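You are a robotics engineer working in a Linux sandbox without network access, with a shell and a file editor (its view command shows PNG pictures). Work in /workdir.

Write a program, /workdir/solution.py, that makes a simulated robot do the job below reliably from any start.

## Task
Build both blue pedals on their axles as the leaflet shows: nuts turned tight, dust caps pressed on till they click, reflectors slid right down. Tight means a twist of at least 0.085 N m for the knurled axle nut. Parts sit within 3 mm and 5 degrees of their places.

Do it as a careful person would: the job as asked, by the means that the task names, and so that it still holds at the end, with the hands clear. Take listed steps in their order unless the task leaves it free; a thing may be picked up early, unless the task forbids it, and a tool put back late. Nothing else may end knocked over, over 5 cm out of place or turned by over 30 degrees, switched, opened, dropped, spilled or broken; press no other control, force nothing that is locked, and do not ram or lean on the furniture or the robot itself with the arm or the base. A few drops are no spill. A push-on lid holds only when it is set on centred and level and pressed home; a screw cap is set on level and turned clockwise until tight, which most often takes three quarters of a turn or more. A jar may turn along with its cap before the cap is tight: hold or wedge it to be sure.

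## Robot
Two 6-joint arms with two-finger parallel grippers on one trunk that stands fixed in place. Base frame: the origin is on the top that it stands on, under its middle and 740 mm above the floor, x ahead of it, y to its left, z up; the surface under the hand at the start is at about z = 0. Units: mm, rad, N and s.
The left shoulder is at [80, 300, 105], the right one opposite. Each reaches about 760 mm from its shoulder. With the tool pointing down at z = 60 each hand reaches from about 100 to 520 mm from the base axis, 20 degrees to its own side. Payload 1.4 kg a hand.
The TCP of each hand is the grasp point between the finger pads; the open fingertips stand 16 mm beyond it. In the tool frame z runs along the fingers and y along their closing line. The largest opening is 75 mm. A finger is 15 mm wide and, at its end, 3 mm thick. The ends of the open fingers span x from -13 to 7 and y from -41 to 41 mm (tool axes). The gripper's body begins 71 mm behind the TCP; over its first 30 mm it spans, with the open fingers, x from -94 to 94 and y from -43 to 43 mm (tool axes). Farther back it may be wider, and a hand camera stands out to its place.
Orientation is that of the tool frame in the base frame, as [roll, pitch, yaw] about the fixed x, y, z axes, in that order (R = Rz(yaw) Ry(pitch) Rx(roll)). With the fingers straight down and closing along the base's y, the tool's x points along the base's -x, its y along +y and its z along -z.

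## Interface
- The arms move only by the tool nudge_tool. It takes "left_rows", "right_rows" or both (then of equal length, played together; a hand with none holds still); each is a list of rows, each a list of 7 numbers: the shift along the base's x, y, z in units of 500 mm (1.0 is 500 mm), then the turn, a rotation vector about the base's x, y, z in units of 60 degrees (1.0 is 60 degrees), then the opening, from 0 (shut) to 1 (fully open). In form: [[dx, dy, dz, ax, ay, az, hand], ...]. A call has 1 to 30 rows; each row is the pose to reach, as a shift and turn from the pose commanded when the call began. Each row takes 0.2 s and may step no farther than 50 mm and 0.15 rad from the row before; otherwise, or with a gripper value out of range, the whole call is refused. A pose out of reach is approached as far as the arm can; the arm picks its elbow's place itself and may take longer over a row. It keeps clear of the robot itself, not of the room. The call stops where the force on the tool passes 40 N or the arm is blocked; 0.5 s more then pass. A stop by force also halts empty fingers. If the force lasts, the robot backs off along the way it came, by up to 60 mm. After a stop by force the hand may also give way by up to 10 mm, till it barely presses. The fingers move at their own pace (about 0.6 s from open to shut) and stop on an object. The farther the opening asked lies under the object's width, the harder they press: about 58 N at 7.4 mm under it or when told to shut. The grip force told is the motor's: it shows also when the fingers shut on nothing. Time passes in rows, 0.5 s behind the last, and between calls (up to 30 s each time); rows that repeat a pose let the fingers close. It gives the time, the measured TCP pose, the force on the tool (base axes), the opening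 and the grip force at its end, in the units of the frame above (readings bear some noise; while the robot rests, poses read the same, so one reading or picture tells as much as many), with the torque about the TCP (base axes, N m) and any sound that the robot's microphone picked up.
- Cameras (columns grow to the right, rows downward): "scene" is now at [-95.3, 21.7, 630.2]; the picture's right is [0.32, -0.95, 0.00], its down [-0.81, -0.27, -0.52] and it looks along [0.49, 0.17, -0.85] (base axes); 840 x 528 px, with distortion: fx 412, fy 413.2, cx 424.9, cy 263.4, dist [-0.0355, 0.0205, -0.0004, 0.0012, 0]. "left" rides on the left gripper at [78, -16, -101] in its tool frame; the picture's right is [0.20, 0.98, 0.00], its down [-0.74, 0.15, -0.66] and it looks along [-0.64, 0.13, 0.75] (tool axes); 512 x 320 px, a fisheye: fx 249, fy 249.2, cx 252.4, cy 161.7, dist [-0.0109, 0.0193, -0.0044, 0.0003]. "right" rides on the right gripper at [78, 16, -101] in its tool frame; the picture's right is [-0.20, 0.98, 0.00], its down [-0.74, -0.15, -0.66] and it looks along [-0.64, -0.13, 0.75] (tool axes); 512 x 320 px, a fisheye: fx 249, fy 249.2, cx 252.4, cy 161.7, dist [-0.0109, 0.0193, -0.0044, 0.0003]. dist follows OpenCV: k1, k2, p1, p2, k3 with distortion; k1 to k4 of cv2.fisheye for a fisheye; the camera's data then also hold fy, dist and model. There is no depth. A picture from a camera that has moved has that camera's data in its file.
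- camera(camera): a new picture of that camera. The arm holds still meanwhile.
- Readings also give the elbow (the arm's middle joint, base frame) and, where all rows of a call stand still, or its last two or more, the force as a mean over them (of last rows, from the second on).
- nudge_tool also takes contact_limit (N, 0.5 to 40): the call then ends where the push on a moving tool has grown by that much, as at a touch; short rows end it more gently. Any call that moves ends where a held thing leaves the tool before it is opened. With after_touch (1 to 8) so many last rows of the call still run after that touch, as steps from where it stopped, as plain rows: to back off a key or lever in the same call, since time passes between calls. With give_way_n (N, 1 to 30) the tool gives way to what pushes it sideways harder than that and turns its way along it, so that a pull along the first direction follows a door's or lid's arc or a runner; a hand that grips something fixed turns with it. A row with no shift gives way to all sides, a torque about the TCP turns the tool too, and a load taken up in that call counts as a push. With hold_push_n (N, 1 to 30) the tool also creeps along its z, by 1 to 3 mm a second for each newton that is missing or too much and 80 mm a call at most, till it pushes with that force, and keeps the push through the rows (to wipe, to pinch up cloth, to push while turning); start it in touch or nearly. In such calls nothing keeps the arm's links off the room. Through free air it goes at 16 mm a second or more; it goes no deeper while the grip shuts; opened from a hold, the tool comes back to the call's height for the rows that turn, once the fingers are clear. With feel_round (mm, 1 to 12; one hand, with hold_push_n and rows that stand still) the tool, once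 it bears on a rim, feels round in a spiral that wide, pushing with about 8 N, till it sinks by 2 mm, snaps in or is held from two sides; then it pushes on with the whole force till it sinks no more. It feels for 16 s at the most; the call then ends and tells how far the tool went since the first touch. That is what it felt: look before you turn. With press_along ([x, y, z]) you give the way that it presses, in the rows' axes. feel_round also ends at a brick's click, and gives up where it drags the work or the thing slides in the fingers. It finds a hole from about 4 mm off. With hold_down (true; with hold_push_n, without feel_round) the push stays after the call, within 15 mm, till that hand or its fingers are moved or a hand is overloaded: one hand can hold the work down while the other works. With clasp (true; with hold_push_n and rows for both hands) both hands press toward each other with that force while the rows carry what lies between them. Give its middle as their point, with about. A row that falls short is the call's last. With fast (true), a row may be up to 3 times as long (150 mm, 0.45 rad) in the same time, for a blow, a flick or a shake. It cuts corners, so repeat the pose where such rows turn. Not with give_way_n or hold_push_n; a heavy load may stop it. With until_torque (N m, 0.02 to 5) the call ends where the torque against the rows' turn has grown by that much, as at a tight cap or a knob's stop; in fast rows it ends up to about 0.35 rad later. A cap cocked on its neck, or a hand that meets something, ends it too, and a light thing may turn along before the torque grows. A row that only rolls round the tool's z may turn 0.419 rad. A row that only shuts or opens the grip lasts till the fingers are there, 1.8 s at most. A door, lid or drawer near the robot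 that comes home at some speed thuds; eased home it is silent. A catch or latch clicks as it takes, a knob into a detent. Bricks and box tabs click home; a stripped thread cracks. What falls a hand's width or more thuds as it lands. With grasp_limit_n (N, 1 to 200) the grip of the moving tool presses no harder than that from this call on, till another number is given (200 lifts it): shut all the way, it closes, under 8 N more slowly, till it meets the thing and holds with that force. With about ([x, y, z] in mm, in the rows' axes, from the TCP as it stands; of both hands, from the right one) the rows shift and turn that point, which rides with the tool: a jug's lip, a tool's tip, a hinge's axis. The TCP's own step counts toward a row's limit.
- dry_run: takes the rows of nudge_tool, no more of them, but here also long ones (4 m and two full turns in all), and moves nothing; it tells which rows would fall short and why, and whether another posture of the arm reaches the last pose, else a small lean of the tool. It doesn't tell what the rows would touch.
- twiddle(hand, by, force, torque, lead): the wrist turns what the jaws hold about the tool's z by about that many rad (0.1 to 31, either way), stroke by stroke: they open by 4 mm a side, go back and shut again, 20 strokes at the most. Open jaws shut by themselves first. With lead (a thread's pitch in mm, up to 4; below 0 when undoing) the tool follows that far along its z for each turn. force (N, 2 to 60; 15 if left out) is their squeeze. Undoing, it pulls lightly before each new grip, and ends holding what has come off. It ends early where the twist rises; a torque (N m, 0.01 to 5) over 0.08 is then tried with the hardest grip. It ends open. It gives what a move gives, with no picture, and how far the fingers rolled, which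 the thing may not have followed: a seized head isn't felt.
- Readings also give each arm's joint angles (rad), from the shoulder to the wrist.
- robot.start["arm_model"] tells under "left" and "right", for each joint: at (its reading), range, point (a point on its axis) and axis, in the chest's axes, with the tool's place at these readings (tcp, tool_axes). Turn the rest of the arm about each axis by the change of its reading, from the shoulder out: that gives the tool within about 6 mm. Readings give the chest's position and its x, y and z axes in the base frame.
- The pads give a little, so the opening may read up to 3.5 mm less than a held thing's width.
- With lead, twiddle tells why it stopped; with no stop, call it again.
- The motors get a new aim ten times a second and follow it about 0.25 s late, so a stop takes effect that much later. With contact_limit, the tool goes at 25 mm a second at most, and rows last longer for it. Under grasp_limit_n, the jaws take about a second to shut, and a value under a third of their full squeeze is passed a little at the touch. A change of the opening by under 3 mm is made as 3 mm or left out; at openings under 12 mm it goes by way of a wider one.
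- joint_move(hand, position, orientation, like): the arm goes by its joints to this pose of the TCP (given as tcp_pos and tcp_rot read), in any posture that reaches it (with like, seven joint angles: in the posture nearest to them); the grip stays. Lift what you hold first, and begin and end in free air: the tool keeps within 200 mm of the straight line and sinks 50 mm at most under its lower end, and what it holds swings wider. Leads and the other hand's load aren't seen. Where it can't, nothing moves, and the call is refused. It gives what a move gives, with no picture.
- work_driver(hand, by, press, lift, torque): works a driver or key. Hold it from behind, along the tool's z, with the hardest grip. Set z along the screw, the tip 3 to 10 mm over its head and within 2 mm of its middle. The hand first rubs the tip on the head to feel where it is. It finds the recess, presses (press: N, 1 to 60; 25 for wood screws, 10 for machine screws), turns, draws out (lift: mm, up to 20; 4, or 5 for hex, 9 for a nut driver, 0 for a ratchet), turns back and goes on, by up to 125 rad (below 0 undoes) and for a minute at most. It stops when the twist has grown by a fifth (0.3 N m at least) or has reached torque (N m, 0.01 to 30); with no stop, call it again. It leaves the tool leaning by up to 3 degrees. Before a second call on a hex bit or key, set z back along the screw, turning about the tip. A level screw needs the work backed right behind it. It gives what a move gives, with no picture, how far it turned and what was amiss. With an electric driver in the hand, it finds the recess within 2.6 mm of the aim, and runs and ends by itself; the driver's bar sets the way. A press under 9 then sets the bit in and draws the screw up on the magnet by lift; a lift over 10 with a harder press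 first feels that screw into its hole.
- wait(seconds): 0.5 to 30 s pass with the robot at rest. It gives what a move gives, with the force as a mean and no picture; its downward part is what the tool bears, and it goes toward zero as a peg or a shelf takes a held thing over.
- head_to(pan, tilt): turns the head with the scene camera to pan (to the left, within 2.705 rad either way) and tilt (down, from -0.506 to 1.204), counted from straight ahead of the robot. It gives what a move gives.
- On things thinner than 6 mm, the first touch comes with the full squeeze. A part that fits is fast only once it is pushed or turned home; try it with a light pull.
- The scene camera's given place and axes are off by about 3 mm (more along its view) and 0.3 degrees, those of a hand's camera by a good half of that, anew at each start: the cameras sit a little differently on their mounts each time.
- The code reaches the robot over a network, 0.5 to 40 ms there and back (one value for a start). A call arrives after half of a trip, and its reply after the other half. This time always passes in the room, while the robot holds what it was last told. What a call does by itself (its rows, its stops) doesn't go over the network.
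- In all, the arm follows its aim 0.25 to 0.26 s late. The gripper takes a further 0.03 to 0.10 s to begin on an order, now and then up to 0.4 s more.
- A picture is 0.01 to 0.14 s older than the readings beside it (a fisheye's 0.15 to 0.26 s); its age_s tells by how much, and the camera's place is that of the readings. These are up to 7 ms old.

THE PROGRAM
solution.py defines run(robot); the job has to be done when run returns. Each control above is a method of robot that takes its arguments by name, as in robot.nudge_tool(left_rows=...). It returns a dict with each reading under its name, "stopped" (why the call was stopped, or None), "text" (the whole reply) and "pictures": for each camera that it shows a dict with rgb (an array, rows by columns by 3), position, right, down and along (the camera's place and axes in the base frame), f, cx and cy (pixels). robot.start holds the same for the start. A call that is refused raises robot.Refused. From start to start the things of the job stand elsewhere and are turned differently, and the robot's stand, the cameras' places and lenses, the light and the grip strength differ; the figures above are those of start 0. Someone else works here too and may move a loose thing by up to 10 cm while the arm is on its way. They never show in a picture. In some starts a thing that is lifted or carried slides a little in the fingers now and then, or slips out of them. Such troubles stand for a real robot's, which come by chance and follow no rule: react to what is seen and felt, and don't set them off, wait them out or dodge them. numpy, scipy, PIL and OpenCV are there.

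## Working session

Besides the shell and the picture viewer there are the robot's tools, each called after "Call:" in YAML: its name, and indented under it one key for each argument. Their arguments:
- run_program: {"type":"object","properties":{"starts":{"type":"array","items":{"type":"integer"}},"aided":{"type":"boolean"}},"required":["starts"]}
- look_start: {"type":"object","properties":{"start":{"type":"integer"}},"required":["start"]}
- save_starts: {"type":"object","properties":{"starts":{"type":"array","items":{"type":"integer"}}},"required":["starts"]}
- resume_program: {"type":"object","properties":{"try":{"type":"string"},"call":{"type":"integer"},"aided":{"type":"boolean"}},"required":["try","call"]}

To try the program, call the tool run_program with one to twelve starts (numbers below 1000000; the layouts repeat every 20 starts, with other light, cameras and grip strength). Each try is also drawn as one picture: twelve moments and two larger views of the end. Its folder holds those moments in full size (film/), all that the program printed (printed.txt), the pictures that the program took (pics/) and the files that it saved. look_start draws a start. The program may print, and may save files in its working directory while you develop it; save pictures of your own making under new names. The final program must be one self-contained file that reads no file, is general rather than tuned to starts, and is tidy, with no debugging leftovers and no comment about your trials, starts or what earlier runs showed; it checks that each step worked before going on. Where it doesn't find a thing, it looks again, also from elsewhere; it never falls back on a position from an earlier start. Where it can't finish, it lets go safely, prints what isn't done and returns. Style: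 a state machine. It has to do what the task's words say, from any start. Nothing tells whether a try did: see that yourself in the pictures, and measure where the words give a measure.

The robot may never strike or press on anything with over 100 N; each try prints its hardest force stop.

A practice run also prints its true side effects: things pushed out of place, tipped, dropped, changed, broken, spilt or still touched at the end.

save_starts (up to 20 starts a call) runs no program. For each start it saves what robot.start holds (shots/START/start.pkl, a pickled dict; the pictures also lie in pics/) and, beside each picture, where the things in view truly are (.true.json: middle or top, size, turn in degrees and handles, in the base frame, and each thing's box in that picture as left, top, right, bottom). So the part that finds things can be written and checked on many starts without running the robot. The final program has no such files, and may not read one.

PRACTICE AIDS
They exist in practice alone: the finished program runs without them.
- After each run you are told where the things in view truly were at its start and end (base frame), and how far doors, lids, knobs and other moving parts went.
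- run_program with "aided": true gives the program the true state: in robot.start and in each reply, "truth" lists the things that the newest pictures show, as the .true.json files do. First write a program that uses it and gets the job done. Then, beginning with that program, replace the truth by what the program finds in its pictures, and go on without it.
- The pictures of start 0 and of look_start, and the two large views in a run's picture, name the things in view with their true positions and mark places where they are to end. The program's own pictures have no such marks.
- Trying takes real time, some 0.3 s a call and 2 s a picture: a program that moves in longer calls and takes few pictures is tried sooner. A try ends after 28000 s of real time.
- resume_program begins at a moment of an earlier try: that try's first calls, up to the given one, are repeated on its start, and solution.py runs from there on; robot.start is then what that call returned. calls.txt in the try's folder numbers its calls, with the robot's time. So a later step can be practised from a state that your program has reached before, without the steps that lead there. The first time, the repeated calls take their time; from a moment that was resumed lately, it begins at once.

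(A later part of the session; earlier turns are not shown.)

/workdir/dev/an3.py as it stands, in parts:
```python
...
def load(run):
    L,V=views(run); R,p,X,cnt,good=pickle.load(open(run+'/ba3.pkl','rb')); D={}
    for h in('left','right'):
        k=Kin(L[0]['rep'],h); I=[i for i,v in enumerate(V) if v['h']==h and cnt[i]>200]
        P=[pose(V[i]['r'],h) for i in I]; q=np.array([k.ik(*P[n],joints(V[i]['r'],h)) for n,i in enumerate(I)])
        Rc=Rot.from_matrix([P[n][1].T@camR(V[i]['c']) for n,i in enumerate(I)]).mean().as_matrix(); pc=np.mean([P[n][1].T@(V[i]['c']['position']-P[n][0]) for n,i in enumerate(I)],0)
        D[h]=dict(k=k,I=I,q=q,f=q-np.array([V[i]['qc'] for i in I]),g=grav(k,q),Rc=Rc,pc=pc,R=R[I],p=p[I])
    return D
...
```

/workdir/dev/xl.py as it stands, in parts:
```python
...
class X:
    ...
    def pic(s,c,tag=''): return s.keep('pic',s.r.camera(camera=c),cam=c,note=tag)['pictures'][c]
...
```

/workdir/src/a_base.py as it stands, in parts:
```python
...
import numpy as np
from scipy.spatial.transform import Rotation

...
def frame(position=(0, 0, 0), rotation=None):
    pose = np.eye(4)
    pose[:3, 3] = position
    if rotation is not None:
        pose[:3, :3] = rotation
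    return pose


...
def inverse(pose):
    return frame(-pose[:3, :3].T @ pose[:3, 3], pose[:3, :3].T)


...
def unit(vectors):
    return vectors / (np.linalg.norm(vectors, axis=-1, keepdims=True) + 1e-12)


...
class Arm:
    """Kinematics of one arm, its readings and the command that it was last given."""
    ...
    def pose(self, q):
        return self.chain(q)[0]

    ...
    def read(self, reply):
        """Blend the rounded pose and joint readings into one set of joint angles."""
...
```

View /workdir/v/a.png

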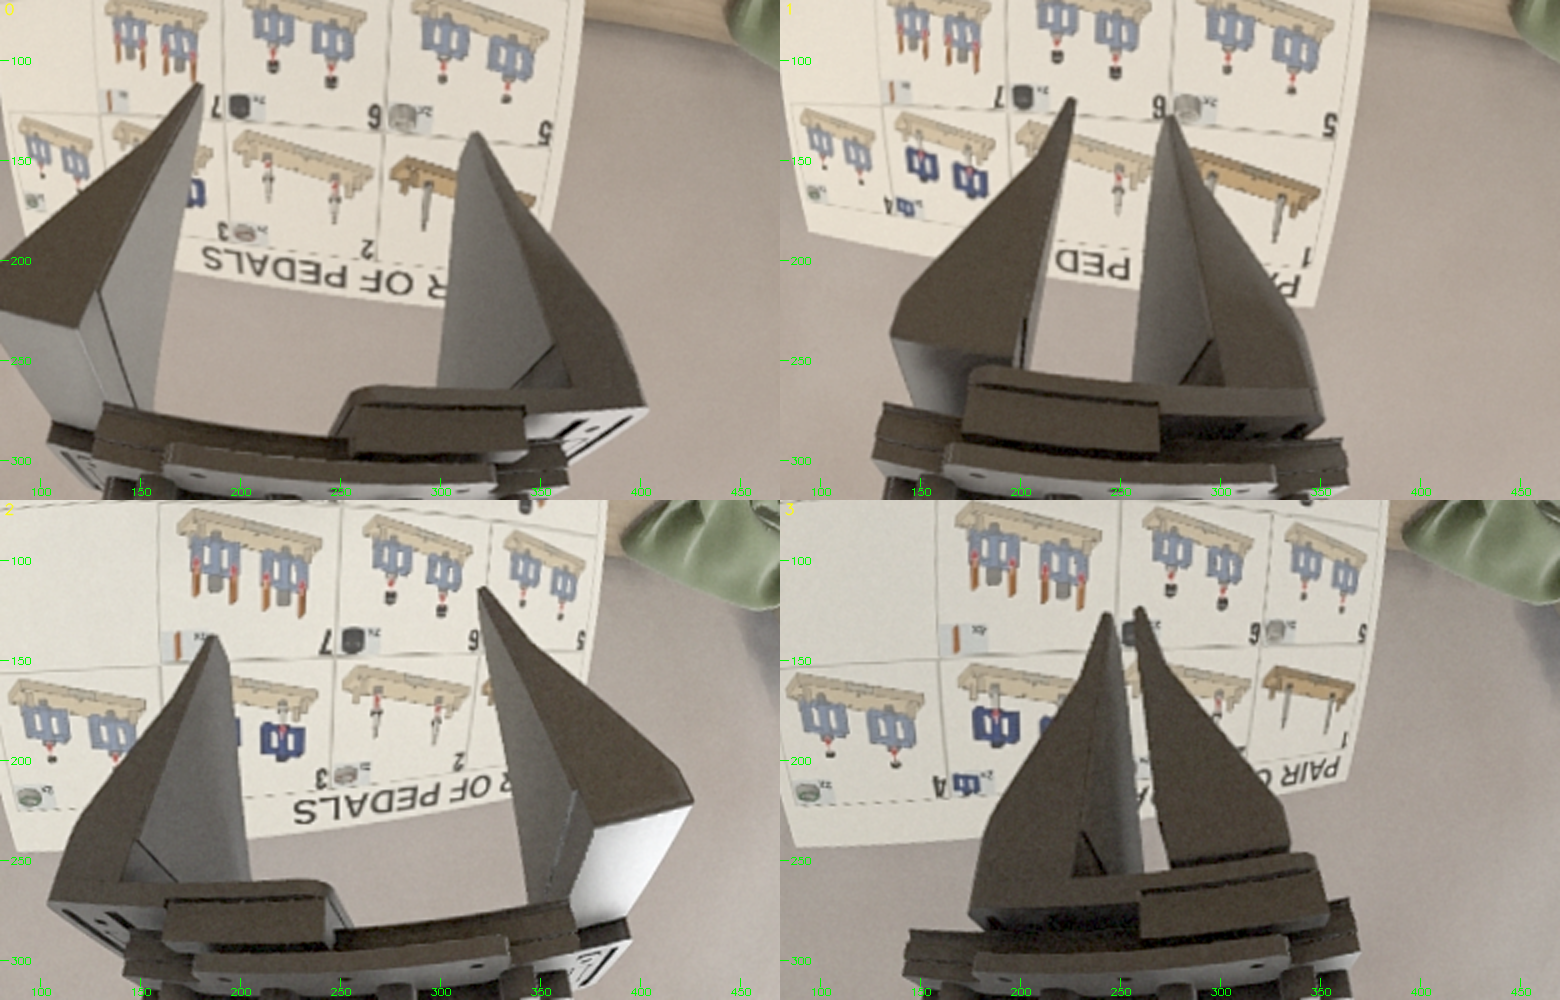

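View /workdir/v/b.png

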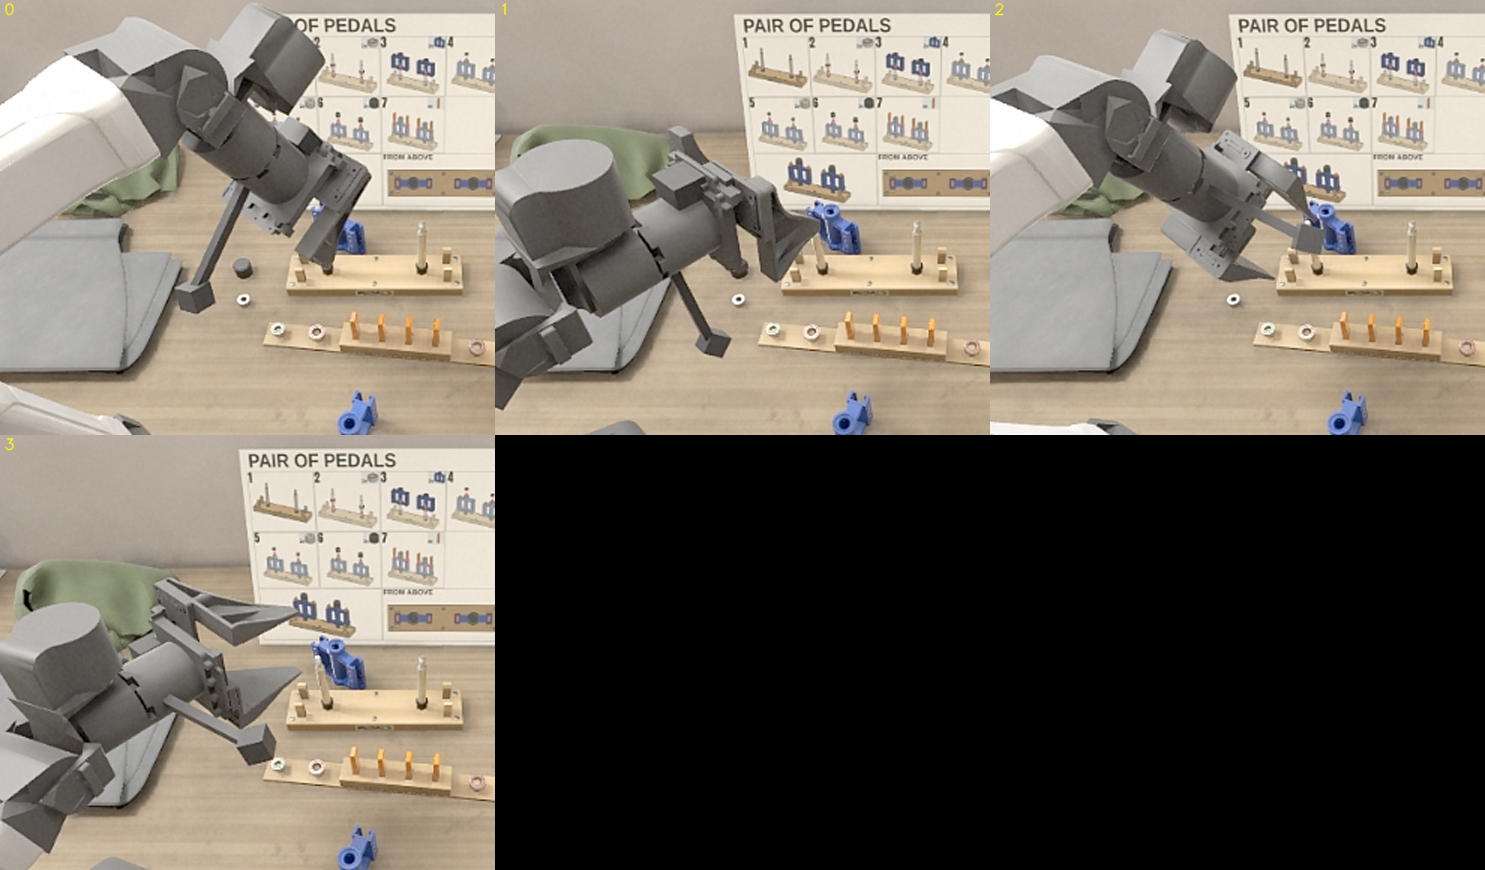

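```bash
cd /workdir; cat > src/b_picture.py <<'E'


# ---------------------------------------------------------------- pictures

class Picture:
    """One camera picture: its lens, and colour channels scaled by the colour of the table."""

    TABLE = np.array([150.0, 120.0, 90.0])
    CHANNELS = {"light": (0.35, 0.45, 0.2), "wood": (1.0, 0.0, -0.5), "blue": (-0.6, 0.0, 0.6),
                "orange": (0.9, -1.2, 0.0), "red": (0.5, -1.0, 0.5), "green": (-0.5, 1.0, -0.5)}

    def __init__(self, name, data):
        self.name = name
        self.rgb = np.asarray(data["rgb"], np.float32)
        self.size = np.array(self.rgb.shape[1::-1])
        self.focal = np.array([data["f"], data.get("fy", data["f"])], float)
        self.centre = np.array([data["cx"], data["cy"]], float)
        self.dist = np.r_[np.array(data.get("dist", []), float), np.zeros(5)]
        self.fisheye = data.get("model") == "fisheye"
        axes = np.array([data["right"], data["down"], data["along"]], float).T
        self.told = frame(data["position"], Rotation.from_matrix(axes).as_matrix())
        self.planes = {}

    def distort(self, flat):
        k, (x, y), r2 = self.dist, flat.T, (flat ** 2).sum(1)
        if self.fisheye:
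            return flat * (1 + r2 * (k[0] + r2 * (k[1] + r2 * (k[2] + r2 * k[3]))))[:, None]
        skew = np.c_[2 * k[2] * x * y + k[3] * (r2 + 2 * x * x), k[2] * (r2 + 2 * y * y) + 2 * k[3] * x * y]
        return flat * (1 + r2 * (k[0] + r2 * (k[1] + r2 * k[4])))[:, None] + skew

    def pixels(self, points):
        """Pixels of points in the camera's axes."""
        if self.fisheye:
            radius = np.hypot(points[:, 0], points[:, 1]) + 1e-9
            flat = points[:, :2] * (np.minimum(np.arctan2(radius, points[:, 2]), 1.5) / radius)[:, None]
        else:
            flat = np.clip(points[:, :2] / np.maximum(points[:, 2:], 1e-3), -2, 2)
        return self.distort(flat) * self.focal + self.centre

    def rays(self, pixels):
        """Unit rays, in the camera's axes, through pixels."""
        seen = (np.asarray(pixels, float) - self.centre) / self.focal
        flat = seen.copy()
        for _ in range(4):
            flat += seen - self.distort(flat)
        if self.fisheye:
            angle = np.linalg.norm(flat, axis=1)
            return np.c_[flat * np.sinc(angle / np.pi)[:, None], np.cos(angle)]
        return unit(np.c_[flat, np.ones(len(flat))])

    def shows(self, pixels, margin=5):
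        inside = ((pixels > margin) & (pixels < self.size - 1 - margin)).all(1)
        if self.fisheye:
            inside &= np.linalg.norm((pixels - self.centre) / self.focal, axis=1) < 1.0
        return inside

    def balance(self, table_colour):
        self.rgb = self.rgb * (self.TABLE / np.maximum(table_colour, 10)).astype(np.float32)

    def plane(self, channel, blur=0.0):
        if (channel, blur) not in self.planes:
            plane = self.rgb @ np.float32(self.CHANNELS[channel])
            self.planes[channel, blur] = cv2.GaussianBlur(plane, (0, 0), blur) if blur else plane
        return self.planes[channel, blur]


def sampled(image, pixels):
    """Values of an image at a two-dimensional array of pixels."""
    return cv2.remap(image, pixels.astype(np.float32), None, cv2.INTER_LINEAR, borderMode=cv2.BORDER_REPLICATE)


# ---------------------------------------------------------------- shapes

SPACING = 2.0


def segment(first, last):
    """Points, directions and statistical weights along a straight edge."""
    first, last = np.array(first, float), np.array(last, float)
    length = np.linalg.norm(last - first)
    count = int(np.clip(length / SPACING + 0.3, 2, 14 + length / 8))
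    share = (np.arange(count)[:, None] + 0.5) / count
    weight = min(0.5 + length / 15, 3.0) / count
    return np.c_[first + (last - first) * share, np.tile(unit(last - first), (count, 1)), np.full(count, weight)]


def circle(x, y, z, radius):
    count = 32 if radius > 5 else 16
    angle = np.arange(count) * 2 * np.pi / count
    cos, sin, one = np.cos(angle), np.sin(angle), np.ones(count)
    return np.c_[x + radius * cos, y + radius * sin, z * one, -sin, cos, 0 * one, one / 5]


def rectangle(x, y, z, length, width):
    corners = [(x + i * length / 2, y + j * width / 2, z) for i, j in ((-1, -1), (1, -1), (1, 1), (-1, 1))]
    return np.vstack([segment(corners[i - 1], corners[i]) for i in range(4)])


class Hull:
    """A convex solid."""

    def __init__(self, corners):
        self.corners = np.array(corners, float)
        hull = ConvexHull(self.corners)
        self.planes = np.unique(hull.equations.round(6), axis=0)
        creases = {tuple(sorted(np.delete(facet, k)))
                   for facet, beside, plane in zip(hull.simplices, hull.neighbors, hull.equations)
                   for k in range(3) if plane[:3] @ hull.equations[beside[k], :3] < 0.9999}
        self.edges = np.vstack([segment(*self.corners[list(pair)]) for pair in sorted(creases)])

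    def trace(self, eye):
        return self.edges

    def hit(self, eye, rays):
        """How far each ray goes till it enters the solid."""
        slope = rays @ self.planes[:, :3].T
        reach = -(self.planes[:, :3] @ eye + self.planes[:, 3]) / np.where(slope == 0, 1e-12, slope)
        enter = np.where(slope < 0, reach, 0).max(1)
        return np.where(enter < np.where(slope >= 0, reach, np.inf).min(1), enter, np.inf)

    def distance(self, points):
        return (points @ self.planes[:, :3].T + self.planes[:, 3]).max(1)


class Box(Hull):
    def __init__(self, x, y, length, width, low, high):
        super().__init__([(x + i * length / 2, y + j * width / 2, z)
                          for i in (-1, 1) for j in (-1, 1) for z in (low, high)])
        self.middle = np.array([x, y, (low + high) / 2])
        self.half = np.array([length, width, high - low]) / 2

    def distance(self, points):
        beyond = np.abs(points - self.middle) - self.half
        return np.linalg.norm(np.maximum(beyond, 0), axis=1) + np.minimum(beyond.max(1), 0)


class Rod:
    """An upright cylinder."""

    def __init__(self, x, y, diameter, low, high):
        self.middle, self.radius, self.low, self.high = np.array([x, y], float), diameter / 2, low, high
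        self.edges = np.vstack([circle(x, y, z, self.radius) for z in (low, high)])
        self.corners = self.edges[:, :3]

    def trace(self, eye):
        away = eye[:2] - self.middle
        spread = np.arccos(min(1.0, self.radius / (np.linalg.norm(away) + 1e-9)))
        angles = np.arctan2(away[1], away[0]) + np.array([-spread, spread])
        sides = self.middle + self.radius * np.c_[np.cos(angles), np.sin(angles)]
        return np.vstack([self.edges] + [segment((*side, self.low), (*side, self.high)) for side in sides])

    def hit(self, eye, rays):
        away = eye[:2] - self.middle
        square = (rays[:, :2] ** 2).sum(1) + 1e-12
        nearest = -(rays[:, :2] @ away) / square
        chord = nearest ** 2 - (away @ away - self.radius ** 2) / square
        half = np.sqrt(np.maximum(chord, 0))
        ends = (np.array([[self.low], [self.high]]) - eye[2]) / np.where(rays[:, 2] == 0, 1e-12, rays[:, 2])
        enter = np.maximum(np.maximum(nearest - half, ends.min(0)), 0)
        return np.where((chord > 0) & (enter < np.minimum(nearest + half, ends.max(0))), enter, np.inf)

    def distance(self, points):
        beyond = np.c_[np.linalg.norm(points[:, :2] - self.middle, axis=1) - self.radius,
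                       np.abs(points[:, 2] - (self.low + self.high) / 2) - (self.high - self.low) / 2]
        return np.linalg.norm(np.maximum(beyond, 0), axis=1) + np.minimum(beyond.max(1), 0)


RISES, FALLS, CHANGES, STRIPE = 1, -1, 0, 2


class Shape:
    """Solids, and the edges by which a picture shows them.

    An outline is (solids, channel, kind); a mark is (loop on a level face, channel, kind).
    The kind tells what the channel does on the way in across the edge.
    """

    def __init__(self, solids, outlines=(), marks=()):
        self.solids, self.outlines, self.marks = solids, outlines, marks
        self.corners = np.vstack([solid.corners for solid in solids])
        self.middle = (self.corners.min(0) + self.corners.max(0)) / 2
        self.reach = np.linalg.norm(self.corners - self.middle, axis=1).max()
        self.height = self.corners[:, 2].max()

    def hit(self, eye, rays, solids=None):
        depth = np.full(len(rays), np.inf)
        near = np.linalg.norm(np.cross(rays, self.middle - eye), axis=1) < self.reach
        if near.any():
            depth[near] = np.min([solid.hit(eye, rays[near]) for solid in solids or self.solids], axis=0)
        return depth

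    def distance(self, points):
        return np.min([solid.distance(points) for solid in self.solids], axis=0)
E
sed -i 's/^from scipy.spatial.transform import Rotation/from scipy.ndimage import gaussian_filter1d\nfrom scipy.spatial import ConvexHull\nfrom scipy.spatial.transform import Rotation/' src/a_base.py
cat > dev/tri.py <<'E'
import pickle
exec(open('src/a_base.py').read()+open('src/b_picture.py').read())
np.set_printoptions(precision=1, suppress=True, linewidth=200)
L=pickle.load(open('runs/010_start18/log.pkl','rb')); P=[e for e in L if e.get('note')=='finger']
def tri(name,sg,obs):
    A=[];b=[]
    for i,u,v in obs:
        e=P[i]; h=e['cam']; pic=Picture(h,e['rep']['pictures'][h]); C=inverse(Arm(L[0]['rep'],h).pose(e['q'][h]))@pic.told
        r=C[:3,:3]@pic.rays([[u,v]])[0]; o=C[:3,3].copy()
        if h=='right': r[1]*=-1; o[1]*=-1
        o[1]-=sg*e['w'][h]/2; M=np.eye(3)-np.outer(r,r); A.append(M); b.append(M@o)
    A=np.vstack(A);b=np.concatenate(b); x=np.linalg.lstsq(A,b,rcond=None)[0]; print(name,x,np.abs(A@x-b).max().round(1))
s=lambda i,x,y,c,r:(i,(x-780*c)/2+80,(y-500*r)/2+70)
a=lambda x,y:s(0,x,y,0,0); b=lambda x,y:s(3,x,y,1,0); c=lambda x,y:s(12,x,y,0,1); d=lambda x,y:s(17,x,y,1,1)
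tri('A tip',-1,[a(199,84),b(1072,97)]); tri('A tip R',-1,[c(483,587),d(1140,606)])
tri('B tip',1,[a(475,131),b(1171,115)]); tri('B tip R',1,[c(213,635),d(1108,612)])
tri('A knee in',-1,[c(595,825),d(1171,868)]); tri('A knee in L',-1,[a(77,328),b(1015,348)])
tri('A knee out',-1,[c(693,800),d(1291,851)]); tri('A knee out2',-1,[c(680,765),d(1281,803)])
tri('A pad',-1,[a(98,288),b(1025,318)])
tri('B pad',1,[a(554,345),b(1213,340)]); tri('B pad R',1,[c(137,840),d(1083,832)])
tri('B base out',1,[a(648,408),b(1324,421)]); tri('B base out R',1,[c(48,905),d(968,913)])
tri('B base in',1,[a(573,390),b(1224,386)]); tri('B base in R',1,[c(120,880),d(1073,877)])
tri('B bulge',1,[a(613,318),b(1300,324)]); tri('B bulge R',1,[c(72,832),d(985,835)])
tri('B rack end',1,[a(360,387),b(975,368)])
E
python3 dev/tri.py
```

```text
A tip [ 6.8 -4.7 12.2] 0.2
A tip R [ 5.1 -1.5 17.5] 0.2
B tip [ 6.  -1.  13.6] 0.1
B tip R [ 6.7  1.  14.4] 0.3
A knee in [  5.5  -5.  -60.9] 0.5
A knee in L [  9.4  -7.7 -65.5] 0.7
A knee out [  5.3 -24.8 -60.8] 0.6
A knee out2 [  7.3 -24.6 -53.2] 0.1
A pad [  8.   -6.9 -57.6] 0.2
B pad [  6.6   1.8 -57.2] 0.0
B pad R [  6.9   3.7 -53.5] 0.0
B base out [  6.8  21.  -72.7] 0.4
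B base out R [  3.8  25.  -67.5] 0.2
B base in [  9.    1.7 -67.9] 0.3
B base in R [  7.4   4.7 -62.7] 0.1
B bulge [  3.   23.5 -48.5] 0.9
B bulge R [  4.2  24.4 -50.2] 0.5
B rack end [  7.9 -37.4 -68.2] 0.1
```

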